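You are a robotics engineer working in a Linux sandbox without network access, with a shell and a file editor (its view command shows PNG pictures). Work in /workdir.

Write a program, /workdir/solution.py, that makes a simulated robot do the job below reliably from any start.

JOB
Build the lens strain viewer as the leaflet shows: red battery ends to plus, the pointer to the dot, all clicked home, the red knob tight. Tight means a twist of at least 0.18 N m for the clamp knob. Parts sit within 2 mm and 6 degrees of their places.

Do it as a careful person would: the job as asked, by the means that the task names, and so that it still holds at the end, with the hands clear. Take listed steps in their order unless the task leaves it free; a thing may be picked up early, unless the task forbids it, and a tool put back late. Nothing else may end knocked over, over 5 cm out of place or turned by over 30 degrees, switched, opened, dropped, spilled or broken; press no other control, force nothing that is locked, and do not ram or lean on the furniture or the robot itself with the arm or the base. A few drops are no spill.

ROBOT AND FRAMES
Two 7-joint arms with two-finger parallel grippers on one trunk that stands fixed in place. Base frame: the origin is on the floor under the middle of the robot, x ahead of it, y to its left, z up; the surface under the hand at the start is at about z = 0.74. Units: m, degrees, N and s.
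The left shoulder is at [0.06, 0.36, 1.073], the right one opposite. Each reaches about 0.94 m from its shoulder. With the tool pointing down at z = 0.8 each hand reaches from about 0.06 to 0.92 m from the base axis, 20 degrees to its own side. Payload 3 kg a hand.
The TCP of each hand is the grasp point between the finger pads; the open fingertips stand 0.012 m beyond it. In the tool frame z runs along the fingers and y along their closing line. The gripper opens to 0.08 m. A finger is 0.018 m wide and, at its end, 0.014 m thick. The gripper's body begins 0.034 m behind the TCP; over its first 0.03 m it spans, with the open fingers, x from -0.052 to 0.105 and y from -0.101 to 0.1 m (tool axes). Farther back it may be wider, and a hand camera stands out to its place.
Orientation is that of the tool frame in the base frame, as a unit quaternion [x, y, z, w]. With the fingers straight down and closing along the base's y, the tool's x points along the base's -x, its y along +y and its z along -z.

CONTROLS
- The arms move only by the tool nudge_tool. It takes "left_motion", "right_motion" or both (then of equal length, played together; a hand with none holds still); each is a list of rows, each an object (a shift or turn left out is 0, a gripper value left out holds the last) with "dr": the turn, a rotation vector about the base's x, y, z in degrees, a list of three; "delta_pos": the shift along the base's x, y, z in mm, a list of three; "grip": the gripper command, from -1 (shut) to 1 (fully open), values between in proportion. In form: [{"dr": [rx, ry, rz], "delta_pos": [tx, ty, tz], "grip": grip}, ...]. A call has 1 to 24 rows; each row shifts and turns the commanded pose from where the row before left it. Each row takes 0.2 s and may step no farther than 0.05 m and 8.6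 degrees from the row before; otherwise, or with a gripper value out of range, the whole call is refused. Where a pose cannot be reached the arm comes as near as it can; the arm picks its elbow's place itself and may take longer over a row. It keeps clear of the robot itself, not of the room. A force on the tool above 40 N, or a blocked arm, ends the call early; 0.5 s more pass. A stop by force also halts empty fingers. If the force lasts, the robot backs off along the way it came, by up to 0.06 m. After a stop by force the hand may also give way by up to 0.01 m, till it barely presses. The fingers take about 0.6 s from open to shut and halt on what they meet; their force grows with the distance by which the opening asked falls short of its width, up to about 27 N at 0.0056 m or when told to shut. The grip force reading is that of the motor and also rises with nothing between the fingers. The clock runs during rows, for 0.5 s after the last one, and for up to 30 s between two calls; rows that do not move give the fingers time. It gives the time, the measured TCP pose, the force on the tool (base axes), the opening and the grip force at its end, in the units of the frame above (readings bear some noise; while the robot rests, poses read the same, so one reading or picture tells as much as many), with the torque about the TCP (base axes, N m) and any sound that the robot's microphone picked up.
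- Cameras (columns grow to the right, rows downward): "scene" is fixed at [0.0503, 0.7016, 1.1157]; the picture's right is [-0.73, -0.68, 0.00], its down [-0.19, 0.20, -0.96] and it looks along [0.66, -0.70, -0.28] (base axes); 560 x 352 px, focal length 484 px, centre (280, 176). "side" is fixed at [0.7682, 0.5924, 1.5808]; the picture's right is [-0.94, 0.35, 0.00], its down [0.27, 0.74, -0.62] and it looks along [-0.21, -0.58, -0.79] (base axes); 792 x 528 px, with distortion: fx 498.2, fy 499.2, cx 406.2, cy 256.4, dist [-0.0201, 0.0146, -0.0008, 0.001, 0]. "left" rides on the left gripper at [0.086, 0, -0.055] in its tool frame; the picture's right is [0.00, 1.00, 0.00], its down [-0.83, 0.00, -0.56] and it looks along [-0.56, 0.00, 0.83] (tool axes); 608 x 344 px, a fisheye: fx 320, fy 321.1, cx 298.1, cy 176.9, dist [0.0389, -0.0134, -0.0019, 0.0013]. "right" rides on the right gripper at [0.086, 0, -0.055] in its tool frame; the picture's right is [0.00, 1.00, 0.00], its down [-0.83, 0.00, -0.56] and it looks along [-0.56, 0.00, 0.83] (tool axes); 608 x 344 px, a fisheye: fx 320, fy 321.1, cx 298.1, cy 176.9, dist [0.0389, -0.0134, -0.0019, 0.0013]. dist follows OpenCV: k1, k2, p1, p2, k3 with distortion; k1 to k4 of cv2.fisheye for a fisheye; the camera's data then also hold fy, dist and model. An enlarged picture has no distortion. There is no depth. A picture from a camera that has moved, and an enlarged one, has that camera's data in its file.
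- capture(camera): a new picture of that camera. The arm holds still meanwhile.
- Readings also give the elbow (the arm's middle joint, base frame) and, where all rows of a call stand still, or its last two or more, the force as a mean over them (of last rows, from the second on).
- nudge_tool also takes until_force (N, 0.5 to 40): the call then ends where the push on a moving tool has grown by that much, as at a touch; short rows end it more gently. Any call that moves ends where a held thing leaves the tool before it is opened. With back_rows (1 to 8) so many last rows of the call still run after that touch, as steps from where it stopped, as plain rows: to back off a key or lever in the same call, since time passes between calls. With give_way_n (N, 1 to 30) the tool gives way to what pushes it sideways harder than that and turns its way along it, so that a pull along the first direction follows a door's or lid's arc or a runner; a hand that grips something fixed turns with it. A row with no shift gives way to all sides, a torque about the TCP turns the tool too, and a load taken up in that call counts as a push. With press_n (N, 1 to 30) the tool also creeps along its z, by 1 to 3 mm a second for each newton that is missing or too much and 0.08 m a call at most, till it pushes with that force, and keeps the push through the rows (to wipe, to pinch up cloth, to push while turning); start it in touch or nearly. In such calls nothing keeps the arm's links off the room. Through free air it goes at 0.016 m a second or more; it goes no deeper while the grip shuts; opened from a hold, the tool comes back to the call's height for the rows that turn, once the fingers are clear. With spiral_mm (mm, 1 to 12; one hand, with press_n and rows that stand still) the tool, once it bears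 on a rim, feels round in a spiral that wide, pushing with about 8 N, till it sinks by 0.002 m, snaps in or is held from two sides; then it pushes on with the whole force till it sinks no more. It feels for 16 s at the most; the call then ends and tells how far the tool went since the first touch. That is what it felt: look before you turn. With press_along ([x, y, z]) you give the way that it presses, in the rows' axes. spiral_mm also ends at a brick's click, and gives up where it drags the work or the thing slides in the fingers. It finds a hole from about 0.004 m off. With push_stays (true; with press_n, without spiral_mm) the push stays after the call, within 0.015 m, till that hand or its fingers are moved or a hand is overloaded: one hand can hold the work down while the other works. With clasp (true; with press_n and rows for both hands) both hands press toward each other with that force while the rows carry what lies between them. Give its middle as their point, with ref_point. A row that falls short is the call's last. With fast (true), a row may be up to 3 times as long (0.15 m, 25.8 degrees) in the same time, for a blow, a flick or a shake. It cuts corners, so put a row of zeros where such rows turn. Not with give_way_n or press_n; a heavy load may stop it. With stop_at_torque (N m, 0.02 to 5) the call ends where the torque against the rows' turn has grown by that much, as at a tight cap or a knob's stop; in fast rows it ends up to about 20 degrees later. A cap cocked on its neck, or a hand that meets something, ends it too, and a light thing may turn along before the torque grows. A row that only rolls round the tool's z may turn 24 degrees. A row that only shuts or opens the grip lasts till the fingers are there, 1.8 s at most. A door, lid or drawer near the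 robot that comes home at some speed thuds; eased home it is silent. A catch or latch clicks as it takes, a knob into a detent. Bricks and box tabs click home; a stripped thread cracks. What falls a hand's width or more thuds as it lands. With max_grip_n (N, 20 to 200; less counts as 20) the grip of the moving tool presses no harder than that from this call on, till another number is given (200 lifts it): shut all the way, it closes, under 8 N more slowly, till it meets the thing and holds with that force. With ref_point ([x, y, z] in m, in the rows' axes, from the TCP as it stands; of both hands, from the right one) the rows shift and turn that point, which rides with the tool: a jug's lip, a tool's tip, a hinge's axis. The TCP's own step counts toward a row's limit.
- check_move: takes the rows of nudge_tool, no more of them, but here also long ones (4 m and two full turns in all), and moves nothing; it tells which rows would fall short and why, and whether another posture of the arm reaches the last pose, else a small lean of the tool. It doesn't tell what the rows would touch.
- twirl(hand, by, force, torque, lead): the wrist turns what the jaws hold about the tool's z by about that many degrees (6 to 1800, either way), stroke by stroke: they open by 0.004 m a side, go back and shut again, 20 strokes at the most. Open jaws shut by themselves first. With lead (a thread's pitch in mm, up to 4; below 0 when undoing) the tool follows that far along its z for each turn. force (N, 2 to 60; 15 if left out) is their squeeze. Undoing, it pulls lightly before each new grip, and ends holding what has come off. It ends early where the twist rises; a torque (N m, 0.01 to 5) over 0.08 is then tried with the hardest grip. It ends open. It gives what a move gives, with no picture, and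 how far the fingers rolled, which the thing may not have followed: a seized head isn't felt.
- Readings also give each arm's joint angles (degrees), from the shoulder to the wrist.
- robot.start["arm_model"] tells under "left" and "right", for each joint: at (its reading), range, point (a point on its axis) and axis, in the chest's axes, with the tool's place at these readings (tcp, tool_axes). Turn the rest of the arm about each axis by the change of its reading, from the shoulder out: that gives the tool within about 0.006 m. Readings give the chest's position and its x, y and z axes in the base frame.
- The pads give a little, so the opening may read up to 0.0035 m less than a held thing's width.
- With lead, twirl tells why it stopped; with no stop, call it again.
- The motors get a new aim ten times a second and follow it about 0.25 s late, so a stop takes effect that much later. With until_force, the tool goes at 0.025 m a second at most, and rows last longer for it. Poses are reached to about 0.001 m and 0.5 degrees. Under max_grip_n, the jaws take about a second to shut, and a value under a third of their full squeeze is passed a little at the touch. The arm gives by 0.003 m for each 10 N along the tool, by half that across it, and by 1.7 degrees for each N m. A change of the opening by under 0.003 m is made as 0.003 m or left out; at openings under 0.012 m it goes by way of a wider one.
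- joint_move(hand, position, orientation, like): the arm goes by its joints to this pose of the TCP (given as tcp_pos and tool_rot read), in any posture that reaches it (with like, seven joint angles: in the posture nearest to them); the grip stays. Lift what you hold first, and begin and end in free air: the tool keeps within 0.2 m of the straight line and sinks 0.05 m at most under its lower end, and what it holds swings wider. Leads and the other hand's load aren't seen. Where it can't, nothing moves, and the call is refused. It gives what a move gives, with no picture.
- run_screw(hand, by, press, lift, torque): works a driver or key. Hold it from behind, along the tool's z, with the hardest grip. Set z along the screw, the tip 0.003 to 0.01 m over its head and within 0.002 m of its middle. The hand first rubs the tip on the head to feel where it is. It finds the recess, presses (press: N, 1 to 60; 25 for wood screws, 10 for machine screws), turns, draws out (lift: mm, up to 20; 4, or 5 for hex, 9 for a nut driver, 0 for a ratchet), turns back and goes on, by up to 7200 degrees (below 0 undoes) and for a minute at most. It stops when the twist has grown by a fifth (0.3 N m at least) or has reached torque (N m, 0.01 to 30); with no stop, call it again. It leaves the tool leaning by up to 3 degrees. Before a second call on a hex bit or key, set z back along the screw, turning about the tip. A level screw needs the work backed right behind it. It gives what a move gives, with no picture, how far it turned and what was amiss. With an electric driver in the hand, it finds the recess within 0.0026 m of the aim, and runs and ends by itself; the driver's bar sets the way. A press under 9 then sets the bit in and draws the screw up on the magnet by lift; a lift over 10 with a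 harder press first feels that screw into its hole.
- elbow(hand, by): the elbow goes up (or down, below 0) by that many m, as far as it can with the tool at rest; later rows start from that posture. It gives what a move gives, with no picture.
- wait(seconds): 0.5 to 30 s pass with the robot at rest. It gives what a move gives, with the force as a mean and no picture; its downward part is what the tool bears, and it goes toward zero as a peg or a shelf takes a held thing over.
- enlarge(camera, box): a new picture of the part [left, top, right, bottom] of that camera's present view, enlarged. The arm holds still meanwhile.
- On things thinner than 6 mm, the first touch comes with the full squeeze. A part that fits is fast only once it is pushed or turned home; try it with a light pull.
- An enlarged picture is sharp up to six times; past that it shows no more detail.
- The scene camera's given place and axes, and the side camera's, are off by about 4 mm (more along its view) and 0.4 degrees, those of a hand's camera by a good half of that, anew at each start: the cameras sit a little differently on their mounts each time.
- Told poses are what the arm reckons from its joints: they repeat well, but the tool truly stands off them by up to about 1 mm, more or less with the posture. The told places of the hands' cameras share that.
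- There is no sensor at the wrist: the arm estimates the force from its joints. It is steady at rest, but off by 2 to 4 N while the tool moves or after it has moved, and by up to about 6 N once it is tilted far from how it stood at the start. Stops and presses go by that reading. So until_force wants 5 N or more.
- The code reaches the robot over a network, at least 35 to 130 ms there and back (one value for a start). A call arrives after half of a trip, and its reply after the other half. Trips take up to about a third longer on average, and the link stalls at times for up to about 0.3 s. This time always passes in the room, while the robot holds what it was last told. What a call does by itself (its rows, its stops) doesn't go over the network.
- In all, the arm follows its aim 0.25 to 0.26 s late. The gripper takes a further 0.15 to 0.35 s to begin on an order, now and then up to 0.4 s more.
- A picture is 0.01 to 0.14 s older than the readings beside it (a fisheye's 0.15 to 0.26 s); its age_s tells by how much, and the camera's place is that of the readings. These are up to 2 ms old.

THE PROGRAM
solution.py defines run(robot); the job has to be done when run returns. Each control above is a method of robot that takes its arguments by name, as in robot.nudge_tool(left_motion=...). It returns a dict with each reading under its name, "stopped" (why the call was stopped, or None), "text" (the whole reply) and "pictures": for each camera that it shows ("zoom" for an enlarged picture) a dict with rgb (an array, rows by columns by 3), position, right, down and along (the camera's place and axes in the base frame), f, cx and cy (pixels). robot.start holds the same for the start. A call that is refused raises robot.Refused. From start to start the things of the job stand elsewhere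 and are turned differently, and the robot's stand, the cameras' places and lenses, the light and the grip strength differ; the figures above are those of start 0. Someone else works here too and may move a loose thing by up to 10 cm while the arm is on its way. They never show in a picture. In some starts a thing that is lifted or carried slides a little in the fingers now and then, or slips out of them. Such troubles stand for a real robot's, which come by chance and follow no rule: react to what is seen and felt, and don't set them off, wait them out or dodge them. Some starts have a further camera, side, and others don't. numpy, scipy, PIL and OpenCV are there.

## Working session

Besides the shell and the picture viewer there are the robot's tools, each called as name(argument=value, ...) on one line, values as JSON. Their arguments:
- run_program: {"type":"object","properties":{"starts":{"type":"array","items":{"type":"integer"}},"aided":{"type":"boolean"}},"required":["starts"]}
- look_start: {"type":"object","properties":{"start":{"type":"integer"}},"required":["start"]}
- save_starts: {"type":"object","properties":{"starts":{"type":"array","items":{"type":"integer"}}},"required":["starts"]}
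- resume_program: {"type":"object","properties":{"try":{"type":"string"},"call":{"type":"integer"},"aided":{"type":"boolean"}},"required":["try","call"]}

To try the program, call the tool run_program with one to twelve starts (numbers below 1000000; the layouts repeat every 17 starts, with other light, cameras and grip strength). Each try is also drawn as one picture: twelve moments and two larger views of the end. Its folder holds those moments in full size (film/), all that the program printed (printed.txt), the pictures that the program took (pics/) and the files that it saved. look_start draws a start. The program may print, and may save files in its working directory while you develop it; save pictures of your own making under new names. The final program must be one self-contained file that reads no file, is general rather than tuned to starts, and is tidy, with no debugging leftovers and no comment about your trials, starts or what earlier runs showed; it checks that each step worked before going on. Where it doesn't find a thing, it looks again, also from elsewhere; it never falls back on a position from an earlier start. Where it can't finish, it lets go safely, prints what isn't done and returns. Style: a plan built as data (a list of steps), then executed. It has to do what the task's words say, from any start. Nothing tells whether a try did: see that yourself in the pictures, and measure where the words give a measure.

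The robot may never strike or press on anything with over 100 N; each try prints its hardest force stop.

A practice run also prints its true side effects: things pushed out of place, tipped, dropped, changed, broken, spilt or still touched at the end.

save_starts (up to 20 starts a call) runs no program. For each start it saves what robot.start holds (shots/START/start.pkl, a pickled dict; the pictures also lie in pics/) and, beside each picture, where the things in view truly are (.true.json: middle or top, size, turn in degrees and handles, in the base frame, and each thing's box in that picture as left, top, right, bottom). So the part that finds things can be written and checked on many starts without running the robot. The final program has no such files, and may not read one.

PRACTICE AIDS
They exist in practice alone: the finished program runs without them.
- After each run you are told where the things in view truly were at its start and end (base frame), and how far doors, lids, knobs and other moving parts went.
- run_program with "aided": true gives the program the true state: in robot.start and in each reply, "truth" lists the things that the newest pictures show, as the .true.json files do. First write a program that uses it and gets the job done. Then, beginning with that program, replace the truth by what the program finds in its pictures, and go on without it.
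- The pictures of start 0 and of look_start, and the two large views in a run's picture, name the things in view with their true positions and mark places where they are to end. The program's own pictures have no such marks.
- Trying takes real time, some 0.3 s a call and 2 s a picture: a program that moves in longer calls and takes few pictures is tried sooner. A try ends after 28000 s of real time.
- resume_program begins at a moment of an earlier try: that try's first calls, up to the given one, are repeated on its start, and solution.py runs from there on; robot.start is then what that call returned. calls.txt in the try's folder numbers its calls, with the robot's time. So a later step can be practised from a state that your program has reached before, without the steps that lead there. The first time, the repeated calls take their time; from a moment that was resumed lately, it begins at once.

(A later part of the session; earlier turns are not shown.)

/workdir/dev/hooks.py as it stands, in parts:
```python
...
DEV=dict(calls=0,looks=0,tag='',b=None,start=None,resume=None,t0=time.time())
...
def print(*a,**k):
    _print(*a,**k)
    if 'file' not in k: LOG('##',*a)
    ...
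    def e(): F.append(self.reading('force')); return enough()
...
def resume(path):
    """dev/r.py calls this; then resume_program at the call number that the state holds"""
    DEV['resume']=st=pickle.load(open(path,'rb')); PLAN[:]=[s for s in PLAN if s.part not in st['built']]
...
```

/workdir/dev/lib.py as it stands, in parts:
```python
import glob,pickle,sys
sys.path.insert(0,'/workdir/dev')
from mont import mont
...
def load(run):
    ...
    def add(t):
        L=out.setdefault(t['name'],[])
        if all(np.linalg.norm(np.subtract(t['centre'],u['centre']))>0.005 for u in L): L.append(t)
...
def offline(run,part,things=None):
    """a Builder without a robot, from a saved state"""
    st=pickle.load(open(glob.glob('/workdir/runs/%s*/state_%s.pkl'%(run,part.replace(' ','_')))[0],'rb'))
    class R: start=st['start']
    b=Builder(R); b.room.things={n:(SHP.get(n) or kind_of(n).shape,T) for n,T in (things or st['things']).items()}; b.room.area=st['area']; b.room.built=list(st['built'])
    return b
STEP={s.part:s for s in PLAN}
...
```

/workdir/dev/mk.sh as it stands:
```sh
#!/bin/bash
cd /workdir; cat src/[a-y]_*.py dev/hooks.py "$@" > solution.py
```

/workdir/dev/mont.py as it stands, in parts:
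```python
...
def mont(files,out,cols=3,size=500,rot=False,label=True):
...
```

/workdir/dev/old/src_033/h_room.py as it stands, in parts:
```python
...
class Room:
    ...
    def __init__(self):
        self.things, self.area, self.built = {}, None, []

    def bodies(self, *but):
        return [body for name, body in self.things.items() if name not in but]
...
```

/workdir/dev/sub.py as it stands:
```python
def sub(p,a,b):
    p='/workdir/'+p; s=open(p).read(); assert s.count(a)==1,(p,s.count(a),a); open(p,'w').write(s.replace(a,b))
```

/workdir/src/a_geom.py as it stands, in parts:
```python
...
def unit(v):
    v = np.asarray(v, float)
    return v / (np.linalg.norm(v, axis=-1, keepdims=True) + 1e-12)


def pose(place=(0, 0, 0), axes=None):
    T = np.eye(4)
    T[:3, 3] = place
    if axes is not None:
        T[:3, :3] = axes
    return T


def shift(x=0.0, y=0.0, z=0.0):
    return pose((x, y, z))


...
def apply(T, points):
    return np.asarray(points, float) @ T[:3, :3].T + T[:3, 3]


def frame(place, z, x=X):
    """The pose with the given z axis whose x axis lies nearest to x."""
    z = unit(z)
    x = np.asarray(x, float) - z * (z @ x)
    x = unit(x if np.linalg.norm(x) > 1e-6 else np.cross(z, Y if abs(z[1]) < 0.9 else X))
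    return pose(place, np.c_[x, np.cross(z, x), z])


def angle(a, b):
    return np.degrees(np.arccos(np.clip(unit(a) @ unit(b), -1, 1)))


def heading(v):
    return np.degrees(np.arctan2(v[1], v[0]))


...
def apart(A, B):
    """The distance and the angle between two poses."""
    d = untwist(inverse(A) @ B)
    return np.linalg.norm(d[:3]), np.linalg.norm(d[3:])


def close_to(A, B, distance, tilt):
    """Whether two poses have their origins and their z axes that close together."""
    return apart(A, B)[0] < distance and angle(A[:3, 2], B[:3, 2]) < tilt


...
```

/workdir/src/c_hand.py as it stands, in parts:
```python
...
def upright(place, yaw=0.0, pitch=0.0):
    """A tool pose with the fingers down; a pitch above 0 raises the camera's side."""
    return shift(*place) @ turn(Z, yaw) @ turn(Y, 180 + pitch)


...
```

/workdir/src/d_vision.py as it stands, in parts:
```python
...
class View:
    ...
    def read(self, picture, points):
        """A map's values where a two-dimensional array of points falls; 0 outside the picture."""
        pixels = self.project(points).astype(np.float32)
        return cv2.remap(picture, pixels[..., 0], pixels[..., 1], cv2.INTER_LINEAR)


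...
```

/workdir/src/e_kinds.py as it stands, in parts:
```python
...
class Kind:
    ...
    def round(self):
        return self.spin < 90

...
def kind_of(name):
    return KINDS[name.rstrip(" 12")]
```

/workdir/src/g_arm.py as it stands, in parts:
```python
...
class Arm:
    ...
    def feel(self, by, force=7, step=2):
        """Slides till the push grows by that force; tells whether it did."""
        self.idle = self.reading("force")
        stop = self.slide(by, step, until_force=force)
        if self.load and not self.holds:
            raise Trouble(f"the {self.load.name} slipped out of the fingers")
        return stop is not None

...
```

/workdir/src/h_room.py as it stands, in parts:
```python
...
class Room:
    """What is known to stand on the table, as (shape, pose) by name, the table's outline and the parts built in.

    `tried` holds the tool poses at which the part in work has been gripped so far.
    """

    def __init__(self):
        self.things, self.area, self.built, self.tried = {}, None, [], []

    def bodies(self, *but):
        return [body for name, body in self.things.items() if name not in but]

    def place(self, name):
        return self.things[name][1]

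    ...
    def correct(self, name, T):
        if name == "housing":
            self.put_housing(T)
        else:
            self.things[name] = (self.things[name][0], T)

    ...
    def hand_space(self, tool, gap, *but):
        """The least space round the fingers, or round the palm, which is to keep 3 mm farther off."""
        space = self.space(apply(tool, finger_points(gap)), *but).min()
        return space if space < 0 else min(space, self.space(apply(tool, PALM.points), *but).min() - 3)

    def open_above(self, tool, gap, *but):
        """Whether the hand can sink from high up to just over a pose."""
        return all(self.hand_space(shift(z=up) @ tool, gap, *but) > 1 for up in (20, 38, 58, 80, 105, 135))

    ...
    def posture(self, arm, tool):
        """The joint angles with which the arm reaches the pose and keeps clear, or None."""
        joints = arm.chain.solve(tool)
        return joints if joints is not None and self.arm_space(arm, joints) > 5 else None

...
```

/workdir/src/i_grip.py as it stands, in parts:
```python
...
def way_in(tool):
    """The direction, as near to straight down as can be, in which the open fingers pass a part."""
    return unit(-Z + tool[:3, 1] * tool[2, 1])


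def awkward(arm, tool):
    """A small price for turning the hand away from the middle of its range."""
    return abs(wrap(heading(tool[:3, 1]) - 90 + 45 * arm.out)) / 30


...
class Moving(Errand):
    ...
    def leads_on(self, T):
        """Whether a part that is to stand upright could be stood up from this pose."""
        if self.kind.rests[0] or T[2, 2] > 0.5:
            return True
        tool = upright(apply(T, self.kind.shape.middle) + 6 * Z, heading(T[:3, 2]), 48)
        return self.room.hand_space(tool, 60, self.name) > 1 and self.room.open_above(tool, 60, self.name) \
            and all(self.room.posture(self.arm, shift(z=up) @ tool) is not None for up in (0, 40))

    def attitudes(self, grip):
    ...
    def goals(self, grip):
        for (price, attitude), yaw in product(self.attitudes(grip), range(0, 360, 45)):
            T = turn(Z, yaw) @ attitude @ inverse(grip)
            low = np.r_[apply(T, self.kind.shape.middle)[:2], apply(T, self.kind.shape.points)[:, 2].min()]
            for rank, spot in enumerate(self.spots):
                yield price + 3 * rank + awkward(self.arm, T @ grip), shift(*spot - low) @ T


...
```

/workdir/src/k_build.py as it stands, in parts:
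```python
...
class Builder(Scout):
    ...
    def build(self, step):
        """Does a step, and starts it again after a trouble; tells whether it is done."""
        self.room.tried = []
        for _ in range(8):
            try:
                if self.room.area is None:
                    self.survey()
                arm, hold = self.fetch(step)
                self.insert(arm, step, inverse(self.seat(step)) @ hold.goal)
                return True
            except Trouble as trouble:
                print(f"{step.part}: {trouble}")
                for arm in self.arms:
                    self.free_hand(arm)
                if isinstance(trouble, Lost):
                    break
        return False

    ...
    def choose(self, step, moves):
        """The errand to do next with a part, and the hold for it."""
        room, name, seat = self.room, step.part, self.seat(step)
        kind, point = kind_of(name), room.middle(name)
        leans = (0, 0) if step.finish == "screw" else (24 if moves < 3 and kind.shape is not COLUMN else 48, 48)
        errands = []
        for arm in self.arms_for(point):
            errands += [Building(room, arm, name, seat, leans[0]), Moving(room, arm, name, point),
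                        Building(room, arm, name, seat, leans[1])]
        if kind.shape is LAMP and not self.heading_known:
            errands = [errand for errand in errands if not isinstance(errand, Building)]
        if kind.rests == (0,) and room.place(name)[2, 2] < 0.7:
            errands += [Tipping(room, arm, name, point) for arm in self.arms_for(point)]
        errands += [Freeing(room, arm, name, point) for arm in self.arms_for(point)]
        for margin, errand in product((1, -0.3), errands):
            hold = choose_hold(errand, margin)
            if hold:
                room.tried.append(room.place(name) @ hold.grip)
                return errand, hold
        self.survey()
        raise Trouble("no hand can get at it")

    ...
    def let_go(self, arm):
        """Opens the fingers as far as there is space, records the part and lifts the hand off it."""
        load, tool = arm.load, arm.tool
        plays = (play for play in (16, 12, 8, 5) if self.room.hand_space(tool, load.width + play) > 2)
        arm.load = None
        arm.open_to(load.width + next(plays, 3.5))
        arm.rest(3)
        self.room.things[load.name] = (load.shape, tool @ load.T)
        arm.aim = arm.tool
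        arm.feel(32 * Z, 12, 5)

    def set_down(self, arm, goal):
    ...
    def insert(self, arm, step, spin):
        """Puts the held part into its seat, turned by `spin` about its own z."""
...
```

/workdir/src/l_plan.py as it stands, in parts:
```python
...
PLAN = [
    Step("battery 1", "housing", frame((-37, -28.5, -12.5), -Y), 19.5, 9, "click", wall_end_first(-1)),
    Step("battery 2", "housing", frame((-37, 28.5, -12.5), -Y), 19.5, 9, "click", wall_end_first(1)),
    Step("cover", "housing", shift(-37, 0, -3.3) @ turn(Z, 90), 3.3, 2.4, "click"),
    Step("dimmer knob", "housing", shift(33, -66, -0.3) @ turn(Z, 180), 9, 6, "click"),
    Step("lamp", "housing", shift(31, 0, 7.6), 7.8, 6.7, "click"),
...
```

```bash
cd /workdir && cat > /tmp/e.py <<'EOF'
import sys; sys.path.insert(0,'/workdir/dev')
from sub import sub
sub('src/h_room.py','''    `tried` holds the tool poses at which the part in work has been gripped so far.
''','''    `lain` holds the poses in which the part in work has lain so far, and `tried` the tool poses that gripped it.
''')
sub('src/h_room.py','''        self.things, self.area, self.built, self.tried = {}, None, [], []
''','''        self.things, self.area, self.built = {}, None, []
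        self.lain, self.tried = [], []
''')
sub('src/k_build.py','''        self.room.tried = []
''','''        self.room.lain, self.room.tried = [], []
''')
sub('src/k_build.py','''        kind, point = kind_of(name), room.middle(name)
        leans =''','''        kind, point = kind_of(name), room.middle(name)
        room.lain.append(room.place(name))
        leans =''')
sub('src/i_grip.py','''        """Whether a part that is to stand upright could be stood up from this pose."""
        if self.kind.rests[0] or T[2, 2] > 0.5:
            return True
        tool = upright(apply(T, self.kind.shape.middle) + 6 * Z, heading(T[:3, 2]), 48)
        return self.room.hand_space(tool, 60, self.name) > 1 and self.room.open_above(tool, 60, self.name) \\
            and all(self.room.posture(self.arm, shift(z=up) @ tool) is not None for up in (0, 40))
''','''        """Whether the hand could go on from this pose: stand the part up, or take a long one either way round."""
        middle, lying = apply(T, self.kind.shape.middle), T[2, 2] < 0.5
        if lying and not self.kind.rests[0]:
            tools = [upright(middle + 6 * Z, heading(T[:3, 2]), 48)]
        elif lying or not self.kind.round:
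            tools = [upright(middle + 12 * Z, heading(T[:3, 2 if lying else 0]) + a) for a in (0, 180)]
        else:
            tools = []
        return all(self.room.hand_space(tool, 60, self.name) > 1 and self.room.open_above(tool, 60, self.name)
                   and all(self.room.posture(self.arm, shift(z=up) @ tool) is not None for up in (0, 40))
                   for tool in tools)
''')
sub('src/i_grip.py','''                yield price + 3 * rank + awkward(self.arm, T @ grip), shift(*spot - low) @ T
''','''                goal = shift(*spot - low) @ T
                again = sum(close_to(goal, before, 40, 25) for before in self.room.lain)
                yield price + 3 * rank + 20 * again + awkward(self.arm, T @ grip), goal
''')
sub('src/a_geom.py','''    return apart(A, B)[0] < distance and angle(A[:3, 2], B[:3, 2]) < tilt
''','''    return np.linalg.norm(A[:3, 3] - B[:3, 3]) < distance and angle(A[:3, 2], B[:3, 2]) < tilt
''')
EOF
python /tmp/e.py && cat > dev/tc.py <<'EOF'
"""replays logged choices that moved a part and follows the chain of moves: python tc.py RUNGLOB..."""
from lib import *
import re,time
def rested(kind,T):
    z=T[:3,2]; mid=apply(T,kind.shape.middle); low=apply(T,kind.shape.points)[:,2].min()
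    up=Z*np.sign(z[2]) if abs(z[2])>0.6 else unit(z*(1,1,0))
    R=frame((0,0,0),up,T[:3,0])@shift(*-kind.shape.middle)
    return shift(mid[0],mid[1],low-apply(R,kind.shape.points)[:,2].min())@R
for g in sys.argv[1:]:
  for d in sorted(glob.glob('/workdir/runs/'+g+'*')):
    t=open(d+'/log.txt').read(); E=[]
    with open(d+'/log.pkl','rb') as f:
        while True:
            try: E.append(pickle.load(f))
            except EOFError: break
    done=set()
    for m in re.finditer(r'inspect ([a-z 12]+) #([\d,]+) .*\n.*choose (Moving|Freeing|Tipping)',t):
        name=m.group(1)
        if name in done: continue
        done.add(name); e=E[min(int(m.group(2).split(',')[-1])+1,len(E)-1)]
        if name not in e['things']: continue
        b=offline(d.split('/')[-1],name,e['things']); b.heading_known=True; out=[]; t0=time.time(); b.survey=lambda *a:None
        for moves in range(5):
            try: errand,hold=b.choose(STEP[name],moves)
            except Trouble as x: out.append(str(x)); break
            out.append(type(errand).__name__[0]+errand.arm.side[0])
            if isinstance(errand,Building): break
            b.room.correct(name,rested(kind_of(name),hold.goal))
        was=len(re.findall(r'inspect %s #.*\n.*choose (?:Moving|Freeing|Tipping)'%name,t))
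        print(d[-12:],name,'was',was,'now',len(out)-1,out,'%.0fs'%(time.time()-t0),flush=True)
EOF
cd dev && timeout 560 python tc.py 042 035 036
```

```text
042_start201 battery 1 was 5 now 1 ['Ml', 'Bl'] 7s
042_start201 dimmer knob was 3 now 1 ['Mr', 'Br'] 4s
042_start201 clamp knob was 2 now 2 ['Mr', 'Mr', 'Br'] 4s
/035_start68 lamp was 4 now 2 ['Mr', 'Mr', 'Br'] 11s
/035_start68 clamp knob was 1 now 1 ['Mr', 'Br'] 2s
/035_start68 eyepiece was 1 now 1 ['Mr', 'Br'] 1s
/035_start71 battery 1 was 2 now 1 ['Fl', 'Bl'] 15s
/035_start71 battery 2 was 8 now 1 ['Fl', 'Bl'] 22s
/035_start76 lamp was 4 now 2 ['Mr', 'Mr', 'Br'] 21s
/035_start79 dimmer knob was 2 now 2 ['Mr', 'Mr', 'Br'] 8s
/035_start80 battery 2 was 1 now 1 ['Fl', 'Bl'] 17s
/035_start84 lamp was 4 now 2 ['Mr', 'Mr', 'Br'] 9s
/035_start84 clamp knob was 1 now 1 ['Mr', 'Br'] 0s
/036_start86 battery 2 was 1 now 1 ['Fl', 'Bl'] 26s
/036_start86 cover was 1 now 1 ['Fl', 'Bl'] 14s
/036_start86 lamp was 2 now 2 ['Mr', 'Mr', 'Br'] 13s
/036_start88 battery 1 was 1 now 1 ['Fl', 'Bl'] 13s
/036_start88 battery 2 was 2 now 1 ['Fl', 'Bl'] 22s
/036_start90 battery 2 was 1 now 1 ['Fl', 'Bl'] 15s
/036_start90 dimmer knob was 3 now 1 ['Mr', 'Br'] 6s
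/036_start95 lamp was 2 now 2 ['Fr', 'Mr', 'Br'] 9s
/036_start98 battery 2 was 1 now 1 ['Fl', 'Bl'] 20s
```

```bash
cd /workdir; grep -v "    fit " runs/042_start201/log.txt | sed -n 59,80p | cut -c1-200; cd dev && timeout 500 python tc.py 037 039
```

```text
[362 558] ===== dimmer knob real 753
[374 576]   inspect dimmer knob #57,58 1s at [ 682. -278.  752.] tilt 90 yaw 76 | err [-0.7 -0.2 -0.3] true tilt 90 yaw -84
[374 576]   choose Moving right 3s price 59 play 18 tilt 36>36 goal [ 630. -386.  755.] tilt 18
[385 603]   picked gap 23.2/24.0
[404 628]   inspect dimmer knob #61,62 1s at [ 631. -386.  760.] tilt 179 yaw 89 | err [-0.1  0.  -0.4] true tilt 180 yaw 143
[404 628]   choose Moving right 11s price 142 play 18 tilt 29>42 goal [ 630. -375.  768.] tilt 108
[417 654]   picked gap 23.2/24.0
[436 679]   inspect dimmer knob #65,66 1s at [ 630. -378.  764.] tilt 91 yaw 101 | err [-1.  -0.1 -0.4] true tilt 90 yaw 180
[436 679]   choose Moving right 2s price 35 play 18 tilt 49>36 goal [ 630. -384.  753.] tilt 6
[451 704]   picked gap 23.0/24.0
[469 732]   inspect dimmer knob #69,70 1s at [ 632. -383.  760.] tilt 1 yaw -54 | err [-0.3 -0.2 -0.3] true tilt 0 yaw 35
[469 732]   choose Building right 1s price 4 play 18 tilt 1>0 goal [ 611. -110.  778.] tilt 0
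[477 744]   picked gap 23.0/24.0
[492 762]   lower True height 1.3 off [0.2 0.5] [ 0.9 -2.1  0.1]
[497 769]     ! nudge_tool ['heard: snap']
[498 770]   push True steps 5 moved [-0.8 -0.6 -1.1] max [ 5.7 -2.2 11.9]
[502 774]   confirmed at [ 611. -111.  786.] tilt 0 yaw 180 | err [-0.1 -1.  -0.3] true tilt 0 yaw -90
[502 774] ## dimmer knob: built in
[502 774] ===== lamp real 1037
[509 785]   inspect lamp #76,77 3s at [ 426. -222.  763.] tilt 0 yaw 58 | err [-0.6 -0.7 -0.3] true tilt 0 yaw 146
[509 785]   choose Building right 1s price 2 play 18 tilt 0>0 goal [609. -45. 786.] tilt 0
[523 804]   picked gap 24.5/26.0
037_start103 battery 1 was 1 now 1 ['Fl', 'Bl'] 26s
037_start103 lamp was 3 now 2 ['Mr', 'Mr', 'Br'] 13s
037_start105 battery 1 was 1 now 1 ['Fl', 'Bl'] 14s
037_start105 battery 2 was 1 now 1 ['Fl', 'Bl'] 22s
037_start105 lamp was 3 now 3 ['Fr', 'Mr', 'Mr', 'Br'] 27s
037_start105 clamp knob was 1 now 1 ['Mr', 'Br'] 6s
037_start107 battery 2 was 1 now 1 ['Fl', 'Bl'] 15s
037_start107 dimmer knob was 1 now 1 ['Mr', 'Br'] 6s
037_start110 battery 2 was 1 now 1 ['Ml', 'Bl'] 5s
037_start110 lamp was 2 now 2 ['Mr', 'Mr', 'Br'] 21s
037_start112 lamp was 2 now 2 ['Fr', 'Mr', 'Br'] 8s
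037_start112 diffuser cup was 2 now 2 ['Mr', 'Mr', 'Br'] 5s
037_start112 filter arm was 27 now 1 ['Fl', 'Bl'] 3s
037_start115 battery 2 was 1 now 1 ['Fl', 'Bl'] 20s
039_start119 lamp was 2 now 2 ['Mr', 'Mr', 'Br'] 12s
039_start119 eyepiece was 1 now 1 ['Mr', 'Br'] 1s
039_start121 battery 1 was 1 now 1 ['Mr', 'Br'] 5s
039_start121 battery 2 was 1 now 1 ['Fl', 'Bl'] 17s
039_start121 filter arm was 2 now 3 ['Fl', 'Tl', 'Ml', 'Bl'] 11s
039_start123 dimmer knob was 2 now 2 ['Mr', 'Mr', 'Br'] 6s
039_start123 lamp was 3 now 3 ['Fr', 'Mr', 'Mr', 'Br'] 24s
039_start123 filter arm was 1 now 1 ['Fr', 'Br'] 3s
039_start125 dimmer knob was 2 now 2 ['Mr', 'Mr', 'Br'] 7s
039_start125 column was 1 now 3 ['Fl', 'Ml', 'Ml', 'Bl'] 4s
039_start128 dimmer knob was 2 now 2 ['Fr', 'Mr', 'Br'] 10s
039_start130 dimmer knob was 2 now 2 ['Mr', 'Mr', 'Br'] 6s
039_start130 lamp was 1 now 2 ['Mr', 'Mr', 'Br'] 6s
```

```bash
cd /workdir && ls runs/040_start201/pics | wc -l; grep -n enlarge runs/040_start201/calls.txt | awk '{print $2}' | tr '\n' ' ' | cut -c1-1500; ls runs/040_start201/pics | grep zoom | tail -50 | tr '\n' ' '; cat dev/mont.py
```

```text
316
5.0 8.8 13.2 15.7 22.0 26.2 29.7 33.5 43.4 47.2 51.5 54.0 60.3 64.2 67.6 71.5 112.9 122.8 135.8 154.2 169.4 173.8 185.5 197.4 212.5 216.9 229.1 240.1 255.9 260.4 272.5 284.9 300.4 304.8 321.9 336.5 352.9 357.3 365.4 383.2 386.7 390.6 414.9 418.2 422.7 427.4 443.2 446.6 450.7 477.1 481.2 485.5 492.6 510.0 514.6 518.3 539.7 550.0 557.5 576.5 594.7 608.7 612.0 625.0 642.7 656.9 661.4 674.2 695.6 709.9 713.1 718.6 732.4 735.8 737.4 754.5 761.0 763.7 771.3 782.7 786.1 789.7 808.7 811.4 815.9 820.5 836.1 839.1 841.5 850.0 853.2 857.6 863.7 876.1 879.5 882.8 894.4 901.6 906.2 911.1 924.7 928.2 931.6 948.6 953.9 958.3 963.5 977.4 982.3 984.8 996.4 1001.7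 1009.8 1026.4 1042.3 1046.8 1052.6 1066.1 1082.4 1098.0 1102.5 1108.3 1113.6 1125.8 1142.2 1156.6 1161.0 1170.8 1185.0 1200.3 1204.7 1216.8 1230.4 1246.9 1251.4 1258.5 1269.8 1272.8 1275.8 1286.4 1294.1 1300.4 1312.3 1326.6 1339.2 1343.7 1351.0 1365.9 1380.4 1383.7 1387.9 1403.7 1407.2 1408.9 
836_zoom.json 836_zoom.png 841_zoom.json 841_zoom.png 853_zoom.json 853_zoom.png 862_zoom.json 862_zoom.png 865_zoom.json 865_zoom.png 870_zoom.json 870_zoom.png 880_zoom.json 880_zoom.png 890_zoom.json 890_zoom.png 893_zoom.json 893_zoom.png 898_zoom.json 898_zoom.png 906_zoom.json 906_zoom.png 909_zoom.json 909_zoom.png 910_zoom.json 910_zoom.png 917_zoom.json 917_zoom.png 923_zoom.json 923_zoom.png 928_zoom.json 928_zoom.png 935_zoom.json 935_zoom.png 945_zoom.json 945_zoom.png 954_zoom.json 954_zoom.png 957_zoom.json 957_zoom.png 961_zoom.json 961_zoom.png 972_zoom.json 972_zoom.png 982_zoom.json 982_zoom.png 986_zoom.json 986_zoom.png 990_zoom.json 990_zoom.png import cv2,numpy as np,sys
def mont(files,out,cols=3,size=500,rot=False,label=True):
    ims=[]
    for f in files:
        im=cv2.imread(f) if isinstance(f,str) else f
        if rot: im=im[::-1,::-1]
        s=size/max(im.shape[:2]); im=cv2.resize(im,None,fx=s,fy=s,interpolation=cv2.INTER_AREA if s<1 else cv2.INTER_CUBIC)
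        ims.append(im)
        if label and isinstance(f,str): cv2.putText(im,f.split('/')[-1][:-4],(3,14),0,0.45,(0,255,255),1)
    H=max(i.shape[0] for i in ims); W=max(i.shape[1] for i in ims)
    rows=(len(ims)+cols-1)//cols
    o=np.zeros((rows*H,cols*W,3),np.uint8)
    for k,im in enumerate(ims): o[k//cols*H:k//cols*H+im.shape[0],k%cols*W:k%cols*W+im.shape[1]]=im
    cv2.imwrite(out,o)
if __name__=='__main__':
    mont(sys.argv[4:],sys.argv[1],int(sys.argv[2]),abs(int(sys.argv[3])),rot=int(sys.argv[3])<0)
```

```bash
cd /workdir && python - <<'EOF'
import glob,sys
sys.path.insert(0,'dev')
from mont import mont
P=sorted(glob.glob('runs/040_start201/pics/*_zoom.png'),key=lambda p:int(p.split('/')[-1].split('_')[0]))
t=[float(l.split()[1]) for l in open('runs/040_start201/calls.txt') if 'enlarge' in l]
sel=[p for p,x in zip(P,t) if 945<x<1280]
print(len(sel))
mont(sel,'pics/a.png',9,190)
EOF
```

```text
36
```

View /workdir/pics/a.png

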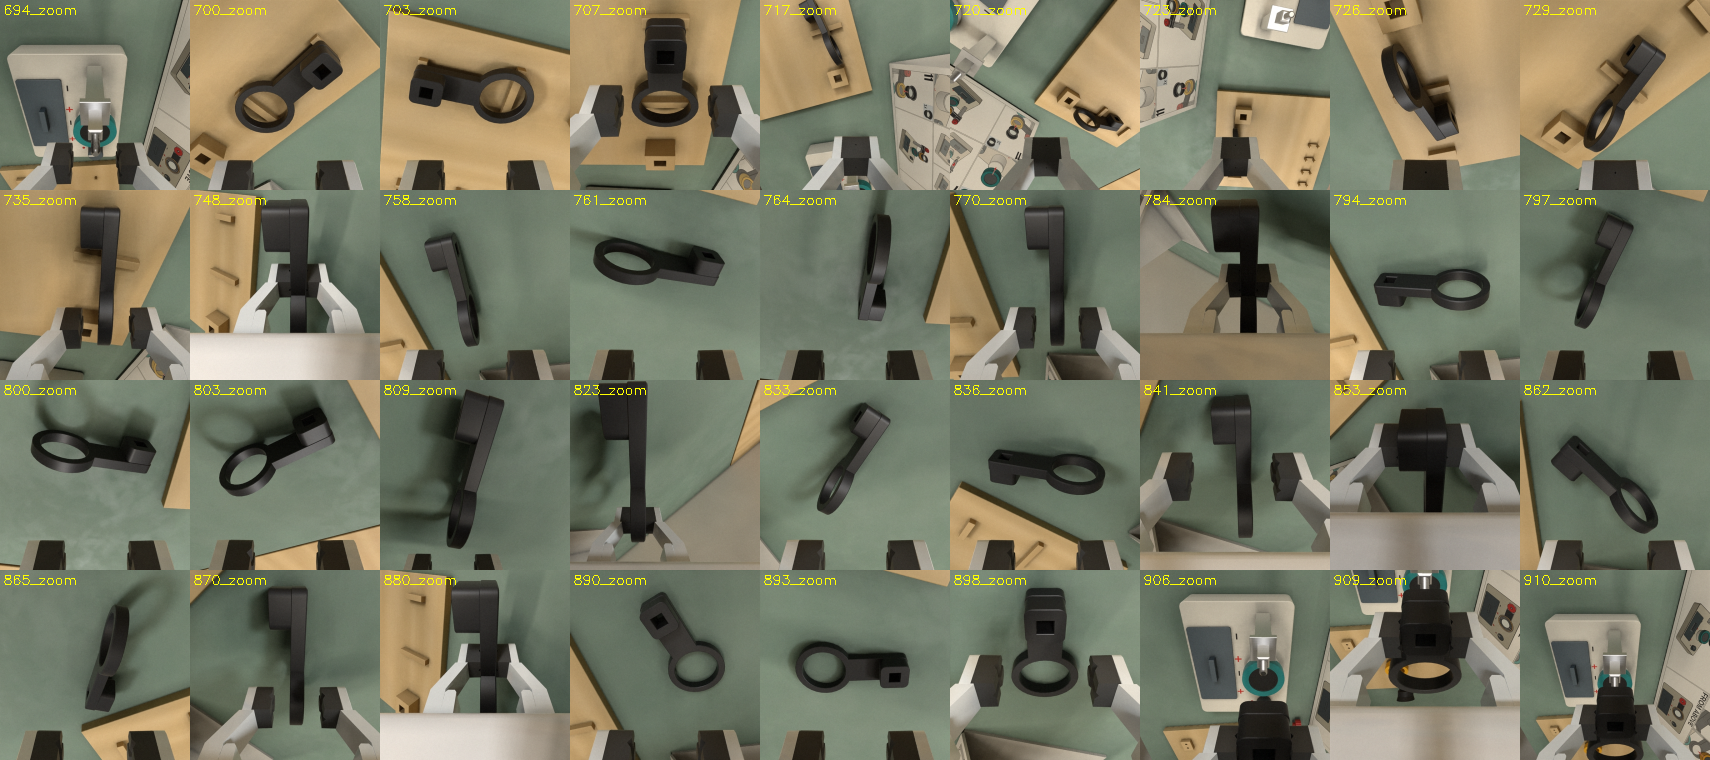

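```bash
cd /workdir && cat > /tmp/e.py <<'EOF'
import sys; sys.path.insert(0,'/workdir/dev')
from sub import sub
sub('src/k_build.py','''        self.room.things[load.name] = (load.shape, tool @ load.T)
        arm.aim = arm.tool
        arm.feel(32 * Z, 12, 5)
''','''        self.room.things[load.name] = (load.shape, tool @ load.T)
        arm.aim = arm.tool
        arm.feel(-32 * way_in(tool), 12, 5)
''')
EOF
python /tmp/e.py; awk '$2>962 && $2<1003' runs/040_start201/calls.txt | tr '\n' ';'; cat dev/r.py
```

```text
656 962.7 s joint_move;657 963.4 s nudge_tool;658 963.5 s enlarge;659 966.3 s nudge_tool;660 967.9 s nudge_tool;661 968.9 s nudge_tool;662 970.8 s nudge_tool;663 972.1 s nudge_tool;664 973.3 s joint_move;665 975.3 s nudge_tool;666 976.6 s joint_move;667 977.4 s nudge_tool;668 977.4 s enlarge;669 981.5 s joint_move;670 982.2 s nudge_tool;671 982.3 s enlarge;672 984.0 s joint_move;673 984.8 s nudge_tool;674 984.8 s enlarge;675 995.6 s joint_move;676 996.3 s nudge_tool;677 996.4 s enlarge;678 1000.9 s joint_move;679 1001.6 s nudge_tool;680 1001.7 s enlarge;resume_at('037_start112','filter_arm',102,560)
```

```bash
cd /workdir && cat > dev/r.py <<'EOF'
resume('/workdir/runs/042_start201/state_filter_arm.pkl'); DEV['resume']['calls']=680
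DEV['resume']['arms']={s:(m,c,None) for s,(m,c,a) in DEV['resume']['arms'].items()}
PLAN[:]=PLAN[:1]
EOF
dev/mk.sh dev/r.py
```

```text
(no output)
```

resume_program(try="040_start201", call=680, aided=true)

```text
start 201: the program ran to its end; ended at 1121 s after 81 calls; force stops 0; side effects: none; picture: runs/043_start201/film.png
truly, at the start (base frame, m): diffuser cup middle [0.561, -0.241, 0.766], turned -11.0 degrees; teal filter ring middle [0.476, -0.446, 0.758], turned 124.0 degrees; filter arm middle [0.604, 0.316, 0.771], turned -84.0 degrees; yellow filter ring middle [0.549, -0.327, 0.761], turned -50.0 degrees; eyepiece middle [0.562, -0.465, 0.76], turned 66.0 degrees; battery middle [0.469, 0.171, 0.759], turned 161.0 degrees; battery middle [0.654, 0.156, 0.759], turned -174.0 degrees; battery cover middle [0.492, 0.313, 0.761], turned -49.0 degrees; lamp module middle [0.427, -0.221, 0.763], turned 146.0 degrees; square column middle [0.612, 0.194, 0.821], turned -84.0 degrees; clamp knob middle [0.676, -0.198, 0.754], turned -86.0 degrees; dimmer knob middle [0.683, -0.278, 0.752], turned -84.0 degrees; right strain viewer parts board middle [0.547, -0.327, 0.75], turned -85.0 degrees; left strain viewer parts board middle [0.534, 0.266, 0.755], turned -84.0 degrees; viewer housing middle [0.579, -0.045, 0.764], turned -90.0 degrees; strain viewer leaflet middle [0.803, -0.011, 0.873], turned -91.0 degrees
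truly, at the end (base frame, m): diffuser cup middle [0.61, -0.045, 0.792], turned -7.0 degrees; teal filter ring middle [0.61, -0.045, 0.804], turned 125.0 degrees; filter arm middle [0.61, -0.017, 0.869], turned -90.0 degrees; yellow filter ring middle [0.549, -0.327, 0.761], turned -50.0 degrees; eyepiece middle [0.562, -0.465, 0.76], turned 66.0 degrees; battery middle [0.542, -0.016, 0.767], turned -90.0 degrees; battery middle [0.542, -0.073, 0.767], turned -90.0 degrees; battery cover middle [0.542, -0.045, 0.783], turned -90.0 degrees; lamp module middle [0.61, -0.044, 0.79], turned 90.0 degrees; square column middle [0.609, 0.024, 0.829], turned -90.0 degrees; clamp knob middle [0.676, -0.198, 0.754], turned -86.0 degrees; dimmer knob middle [0.612, -0.11, 0.786], turned -90.0 degrees
filter arm: built in
```

```bash
cd /workdir; grep -v "    fit " runs/043_start201/log.txt | cut -c1-200
```

```text
[680 1002] ===== filter arm real 692
[686 1008]   inspect filter arm None 4s MISSING
[695 1022]   spot filter arm [20 47 74] #2.. 6s at [603. 270. 774.] tilt 90 yaw -75 | err [ 0.4 -0.3 -1.3] true tilt 90 yaw -75
[701 1035]   inspect filter arm #5,6 3s at [603. 270. 774.] tilt 91 yaw -75 | err [ 0.2  0.  -1.2] true tilt 90 yaw -75
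[701 1035]   choose Tipping left 1s price 19 play 18 tilt 0>38 goal [738. 399. 780.] tilt 62
[711 1050]   picked gap 10.0/10.8
[730 1079]   inspect filter arm #9,10 2s at [750. 353. 751.] tilt 1 yaw -64 | err [-0.3 -0.3 -0.8] true tilt 0 yaw -64
[730 1079]   choose Building left 0s price 3 play 18 tilt 1>0 goal [610.  23. 858.] tilt 0
[740 1093]   picked gap 24.5/25.2
[755 1114]   lower True height -0.2 off [-0.1 -0.2] [ 0.2 -0.9  1.1]
[755 1114]   push True steps -1 moved [0. 0. 0.] max [ 0.2 -0.9  1.1]
[759 1118]   confirmed at [610. -18. 869.] tilt 0 yaw -90 | err [-0.4 -0.8  0.5] true tilt 2 yaw -90
[759 1118] ## filter arm: built in
```

```bash
cd /workdir && cat src/[a-y]_*.py > solution.py && awk 'length>120 {print FILENAME":"FNR": "length}' solution.py; python -c "import solution" && cp solution.py dev/old/solution_044.py && md5sum solution.py
```

```text
169382784489cea80cfe6df7fc4feab1  solution.py
```

run_program(starts=[206,207,208,209,210,211])

```text
start 206: the program ran to its end; ended at 1053 s after 600 calls; force stops 0; side effects: none; picture: runs/044_start206/film.png
truly, at the start (base frame, m): diffuser cup middle [0.484, -0.28, 0.766], turned -83.0 degrees; teal filter ring middle [0.684, -0.302, 0.758], turned 110.0 degrees; filter arm middle [0.629, 0.385, 0.771], turned -81.0 degrees; yellow filter ring middle [0.466, -0.152, 0.758], turned -170.0 degrees; eyepiece middle [0.559, -0.331, 0.766], turned -139.0 degrees; battery middle [0.468, 0.324, 0.759], turned -6.0 degrees; battery middle [0.502, 0.216, 0.759], turned 44.0 degrees; battery cover middle [0.528, 0.452, 0.761], turned 84.0 degrees; lamp module middle [0.72, -0.161, 0.763], turned -149.0 degrees; square column middle [0.642, 0.264, 0.821], turned -81.0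 degrees; clamp knob middle [0.638, -0.119, 0.759], turned -112.0 degrees; dimmer knob middle [0.543, -0.122, 0.76], turned 76.0 degrees; right strain viewer parts board middle [0.588, -0.221, 0.75], turned -101.0 degrees; left strain viewer parts board middle [0.561, 0.332, 0.755], turned -81.0 degrees; viewer housing middle [0.629, 0.055, 0.764], turned -90.0 degrees
truly, at the end (base frame, m): diffuser cup middle [0.66, 0.057, 0.792], turned -81.0 degrees; teal filter ring middle [0.66, 0.056, 0.804], turned 110.0 degrees; filter arm middle [0.66, 0.084, 0.87], turned -90.0 degrees; yellow filter ring middle [0.66, 0.057, 0.87], turned 65.0 degrees; eyepiece middle [0.66, 0.057, 0.886], turned -139.0 degrees; battery middle [0.592, 0.086, 0.767], turned -91.0 degrees; battery middle [0.591, 0.028, 0.766], turned -90.0 degrees; battery cover middle [0.591, 0.057, 0.783], turned 90.0 degrees; lamp module middle [0.659, 0.057, 0.79], turned -90.0 degrees; square column middle [0.66, 0.124, 0.829], turned 0.0 degrees; clamp knob middle [0.66, 0.124, 0.89], turned -112.0 degrees; dimmer knob middle [0.661, -0.01, 0.786], turned -90.0 degrees
battery 1: built in
battery 2: built in
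cover: built in
dimmer knob: built in
lamp: built in
diffuser cup: built in
teal ring: built in
column: built in
filter arm: built in
clamp knob: built in
yellow ring: built in
eyepiece: built in

start 207: the program ran to its end; ended at 1278 s after 753 calls; force stops 0; side effects: none; picture: runs/044_start207/film.png
truly, at the start (base frame, m): diffuser cup middle [0.503, -0.243, 0.766], turned 7.0 degrees; teal filter ring middle [0.527, -0.356, 0.756], turned 130.0 degrees; filter arm middle [0.556, 0.378, 0.771], turned -88.0 degrees; yellow filter ring middle [0.44, -0.348, 0.761], turned -22.0 degrees; eyepiece middle [0.462, -0.138, 0.766], turned 30.0 degrees; battery middle [0.681, 0.227, 0.747], turned -77.0 degrees; battery middle [0.543, 0.159, 0.747], turned 164.0 degrees; battery cover middle [0.45, 0.398, 0.761], turned 63.0 degrees; lamp module middle [0.575, -0.049, 0.751], turned 64.0 degrees; square column middle [0.556, 0.256, 0.821], turned -88.0 degrees; clamp knob middle [0.366, -0.291, 0.753], turned 108.0 degrees; dimmer knob middle [0.555, -0.188, 0.76], turned 24.0 degrees; right strain viewer parts board middle [0.499, -0.225, 0.75], turned -90.0 degrees; viewer housing middle [0.529, 0.055, 0.764], turned -90.0 degrees; strain viewer leaflet middle [0.83, 0.136, 0.873], turned -76.0 degrees; left strain viewer parts board middle [0.482, 0.333, 0.755], turned -88.0 degrees
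truly, at the end (base frame, m): diffuser cup middle [0.559, 0.058, 0.792], turned 5.0 degrees; teal filter ring middle [0.559, 0.058, 0.804], turned 82.0 degrees; filter arm middle [0.559, 0.085, 0.87], turned -91.0 degrees; yellow filter ring middle [0.559, 0.058, 0.87], turned -23.0 degrees; eyepiece middle [0.559, 0.058, 0.886], turned 29.0 degrees; battery middle [0.49, 0.029, 0.767], turned -91.0 degrees; battery middle [0.491, 0.087, 0.767], turned -90.0 degrees; battery cover middle [0.49, 0.058, 0.783], turned 90.0 degrees; lamp module middle [0.558, 0.058, 0.79], turned 89.0 degrees; square column middle [0.559, 0.125, 0.829], turned -1.0 degrees; clamp knob middle [0.559, 0.125, 0.89], turned 133.0 degrees; dimmer knob middle [0.56, -0.009, 0.786], turned -91.0 degrees
battery 1: built in
battery 2: built in
cover: built in
dimmer knob: built in
lamp: built in
diffuser cup: built in
teal ring: built in
column: built in
filter arm: built in
clamp knob: built in
yellow ring: built in
eyepiece: built in

start 208: the program ran to its end; ended at 1138 s after 652 calls; force stops 1, the hardest at 40 N; side effects: none; picture: runs/044_start208/film.png
truly, at the start (base frame, m): diffuser cup middle [0.491, -0.306, 0.766], turned 104.0 degrees; teal filter ring middle [0.474, -0.388, 0.757], turned 112.0 degrees; filter arm middle [0.626, 0.254, 0.771], turned -86.0 degrees; yellow filter ring middle [0.472, -0.21, 0.756], turned 108.0 degrees; eyepiece middle [0.648, -0.453, 0.766], turned 77.0 degrees; battery middle [0.518, 0.325, 0.759], turned -168.0 degrees; battery middle [0.516, 0.271, 0.759], turned -151.0 degrees; battery cover middle [0.513, 0.11, 0.761], turned -156.0 degrees; lamp module middle [0.61, -0.381, 0.763], turned 51.0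 degrees; square column middle [0.63, 0.132, 0.821], turned -86.0 degrees; clamp knob middle [0.705, -0.256, 0.759], turned 59.0 degrees; dimmer knob middle [0.705, -0.186, 0.752], turned -3.0 degrees; right strain viewer parts board middle [0.605, -0.333, 0.75], turned -91.0 degrees; viewer housing middle [0.629, -0.045, 0.764], turned -90.0 degrees; left strain viewer parts board middle [0.555, 0.207, 0.755], turned -86.0 degrees; strain viewer leaflet middle [0.884, -0.093, 0.873], turned -88.0 degrees
truly, at the end (base frame, m): diffuser cup middle [0.655, -0.046, 0.792], turned 105.0 degrees; teal filter ring middle [0.655, -0.046, 0.804], turned 159.0 degrees; filter arm middle [0.656, -0.019, 0.87], turned -91.0 degrees; yellow filter ring middle [0.656, -0.046, 0.87], turned -1.0 degrees; eyepiece middle [0.655, -0.046, 0.886], turned 76.0 degrees; battery middle [0.588, -0.017, 0.766], turned -91.0 degrees; battery middle [0.587, -0.074, 0.766], turned -91.0 degrees; battery cover middle [0.588, -0.046, 0.783], turned 89.0 degrees; lamp module middle [0.656, -0.046, 0.79], turned 89.0 degrees; square column middle [0.657, 0.021, 0.829], turned -1.0 degrees; clamp knob middle [0.657, 0.021, 0.89], turned 56.0 degrees; dimmer knob middle [0.657, -0.113, 0.786], turned -91.0 degrees
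battery 1: it is no longer where it was
battery 1: built in
battery 2: built in
cover: built in
dimmer knob: built in
lamp: built in
diffuser cup: built in
teal ring: built in
column: built in
filter arm: built in
clamp knob: built in
yellow ring: built in
eyepiece: built in

start 209: the program ran to its end; ended at 1056 s after 636 calls; force stops 0; side effects: none; picture: runs/044_start209/film.png
truly, at the start (base frame, m): diffuser cup middle [0.638, -0.34, 0.766], turned 43.0 degrees; teal filter ring middle [0.482, -0.317, 0.758], turned 75.0 degrees; filter arm middle [0.602, 0.416, 0.771], turned -85.0 degrees; yellow filter ring middle [0.67, -0.214, 0.761], turned -155.0 degrees; eyepiece middle [0.535, -0.22, 0.766], turned 80.0 degrees; battery middle [0.509, 0.149, 0.747], turned 37.0 degrees; battery middle [0.362, 0.402, 0.747], turned -139.0 degrees; battery cover middle [0.529, 0.314, 0.761], turned -91.0 degrees; lamp module middle [0.527, -0.11, 0.763], turned -58.0 degrees; square column middle [0.608, 0.294, 0.821], turned -85.0 degrees; clamp knob middle [0.462, -0.155, 0.759], turned 92.0 degrees; dimmer knob middle [0.433, -0.112, 0.752], turned 83.0 degrees; right strain viewer parts board middle [0.568, -0.219, 0.75], turned -96.0 degrees; left strain viewer parts board middle [0.531, 0.368, 0.755], turned -85.0 degrees; viewer housing middle [0.579, 0.055, 0.764], turned -90.0 degrees; strain viewer leaflet middle [0.836, -0.067, 0.873], turned -95.0 degrees
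truly, at the end (base frame, m): diffuser cup middle [0.609, 0.056, 0.792], turned 43.0 degrees; teal filter ring middle [0.609, 0.057, 0.804], turned 74.0 degrees; filter arm middle [0.609, 0.083, 0.87], turned -89.0 degrees; yellow filter ring middle [0.61, 0.057, 0.87], turned -139.0 degrees; eyepiece middle [0.61, 0.057, 0.886], turned 81.0 degrees; battery middle [0.541, 0.085, 0.766], turned -89.0 degrees; battery middle [0.541, 0.027, 0.766], turned -90.0 degrees; battery cover middle [0.541, 0.056, 0.783], turned -90.0 degrees; lamp module middle [0.609, 0.056, 0.79], turned -90.0 degrees; square column middle [0.609, 0.124, 0.829], turned 1.0 degrees; clamp knob middle [0.609, 0.124, 0.89], turned 97.0 degrees; dimmer knob middle [0.611, -0.01, 0.786], turned -90.0 degrees
battery 1: built in
battery 2: built in
cover: built in
dimmer knob: built in
lamp: built in
diffuser cup: built in
teal ring: built in
column: built in
filter arm: built in
clamp knob: built in
yellow ring: built in
eyepiece: built in

start 210: the program ran to its end; ended at 1159 s after 703 calls; force stops 0; side effects: none; picture: runs/044_start210/film.png
truly, at the start (base frame, m): diffuser cup middle [0.524, -0.209, 0.766], turned -120.0 degrees; teal filter ring middle [0.491, -0.329, 0.758], turned 85.0 degrees; filter arm middle [0.657, 0.412, 0.771], turned -83.0 degrees; yellow filter ring middle [0.713, -0.174, 0.757], turned -49.0 degrees; eyepiece middle [0.6, -0.32, 0.766], turned -87.0 degrees; battery middle [0.54, 0.376, 0.759], turned 134.0 degrees; battery middle [0.79, 0.368, 0.747], turned -48.0 degrees; battery cover middle [0.514, 0.236, 0.761], turned 172.0 degrees; lamp module middle [0.514, -0.122, 0.762], turned -93.0 degrees; square column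 middle [0.666, 0.29, 0.821], turned -83.0 degrees; clamp knob middle [0.64, -0.256, 0.759], turned -125.0 degrees; dimmer knob middle [0.59, -0.084, 0.752], turned -3.0 degrees; left strain viewer parts board middle [0.588, 0.361, 0.755], turned -83.0 degrees; right strain viewer parts board middle [0.575, -0.226, 0.75], turned -93.0 degrees; viewer housing middle [0.629, 0.055, 0.764], turned -90.0 degrees
truly, at the end (base frame, m): diffuser cup middle [0.66, 0.052, 0.792], turned -119.0 degrees; teal filter ring middle [0.66, 0.053, 0.804], turned 84.0 degrees; filter arm middle [0.661, 0.079, 0.87], turned -91.0 degrees; yellow filter ring middle [0.661, 0.052, 0.87], turned 1.0 degrees; eyepiece middle [0.661, 0.053, 0.886], turned -81.0 degrees; battery middle [0.592, 0.024, 0.766], turned -90.0 degrees; battery middle [0.593, 0.081, 0.766], turned -91.0 degrees; battery cover middle [0.593, 0.053, 0.783], turned 89.0 degrees; lamp module middle [0.661, 0.052, 0.79], turned -91.0 degrees; square column middle [0.661, 0.12, 0.829], turned 0.0 degrees; clamp knob middle [0.661, 0.12, 0.89], turned -131.0 degrees; dimmer knob middle [0.662, -0.014, 0.786], turned -91.0 degrees
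battery 1: built in
battery 2: built in
cover: built in
dimmer knob: built in
lamp: the hand can't bring it home with this grip
lamp: built in
diffuser cup: built in
teal ring: built in
column: built in
filter arm: built in
clamp knob: built in
yellow ring: built in
eyepiece: built in

start 211: the program ran to its end; ended at 1254 s after 609 calls; force stops 0; side effects: none; picture: runs/044_start211/film.png
truly, at the start (base frame, m): diffuser cup middle [0.492, -0.413, 0.761], turned -90.0 degrees; teal filter ring middle [0.581, -0.393, 0.758], turned 117.0 degrees; filter arm middle [0.615, 0.323, 0.771], turned -95.0 degrees; yellow filter ring middle [0.567, -0.309, 0.761], turned 123.0 degrees; eyepiece middle [0.662, -0.388, 0.766], turned 97.0 degrees; battery middle [0.442, 0.17, 0.759], turned 34.0 degrees; battery middle [0.69, 0.249, 0.747], turned -98.0 degrees; battery cover middle [0.521, 0.297, 0.761], turned 110.0 degrees; lamp module middle [0.41, -0.154, 0.751], turned 137.0 degrees; square column middle [0.6, 0.202, 0.821], turned -95.0 degrees; clamp knob middle [0.528, -0.215, 0.759], turned -147.0 degrees; dimmer knob middle [0.677, -0.259, 0.76], turned 134.0 degrees; left strain viewer parts board middle [0.537, 0.287, 0.755], turned -95.0 degrees; right strain viewer parts board middle [0.57, -0.27, 0.75], turned -88.0 degrees; viewer housing middle [0.579, 0.005, 0.764], turned -90.0 degrees; strain viewer leaflet middle [0.885, 0.078, 0.873], turned -97.0 degrees
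truly, at the end (base frame, m): diffuser cup middle [0.492, -0.413, 0.761], turned -90.0 degrees; teal filter ring middle [0.581, -0.393, 0.758], turned 117.0 degrees; filter arm middle [0.615, 0.323, 0.771], turned -95.0 degrees; yellow filter ring middle [0.567, -0.309, 0.761], turned 123.0 degrees; eyepiece middle [0.662, -0.388, 0.766], turned 97.0 degrees; battery middle [0.542, -0.024, 0.766], turned -90.0 degrees; battery middle [0.541, 0.033, 0.766], turned -90.0 degrees; battery cover middle [0.541, 0.005, 0.785], turned 90.0 degrees; lamp module middle [0.41, -0.154, 0.751], turned 137.0 degrees; square column middle [0.6, 0.202, 0.821], turned -95.0 degrees; clamp knob middle [0.528, -0.215, 0.759], turned -147.0 degrees; dimmer knob middle [0.677, -0.259, 0.76], turned 134.0 degrees
battery 1: it is no longer where it was
battery 1: built in
battery 2: built in
cover: something is in the way over its seat
cover: the housing is not in sight
cover: the housing is not in sight
cover: the housing is not in sight
cover: the housing is not in sight
cover: the housing is not in sight
cover: the housing is not in sight
cover: the housing is not in sight
Not done: cover, dimmer knob, lamp, diffuser cup, teal ring, column, filter arm, clamp knob, yellow ring, eyepiece
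```

```bash
cd /workdir; python - <<'EOF'
import glob,sys
sys.path.insert(0,'dev')
from mont import mont
P=sorted(glob.glob('runs/044_start211/pics/*_zoom.png'),key=lambda p:int(p.split('/')[-1].split('_')[0]))
L=[l.split() for l in open('runs/044_start211/calls.txt') if 'enlarge' in l]
print([(i,l[0],l[1]) for i,l in enumerate(L)][28:64])
mont(P[33:57],'pics/a.png',6,280)
EOF
```

```text
[(28, '104', '186.9'), (29, '105', '190.2'), (30, '140', '224.7'), (31, '145', '231.1'), (32, '148', '235.7'), (33, '153', '244.2'), (34, '167', '262.2'), (35, '170', '265.7'), (36, '171', '269.7'), (37, '198', '297.0'), (38, '202', '301.1'), (39, '205', '305.5'), (40, '210', '313.6'), (41, '224', '332.3'), (42, '229', '340.1'), (43, '232', '345.0'), (44, '235', '348.3'), (45, '238', '352.7'), (46, '241', '357.3'), (47, '244', '362.0'), (48, '247', '365.4'), (49, '250', '371.8'), (50, '253', '381.8'), (51, '256', '392.7'), (52, '259', '404.7'), (53, '262', '413.6'), (54, '265', '417.2'), (55, '268', '422.8'), (56, '271', '426.3'), (57, '274', '430.2'), (58, '279', '440.2'), (59, '282', '450.2'), (60, '285', '461.1'), (61, '288', '472.8'), (62, '294', '488.8'), (63, '297', '494.2')]
```

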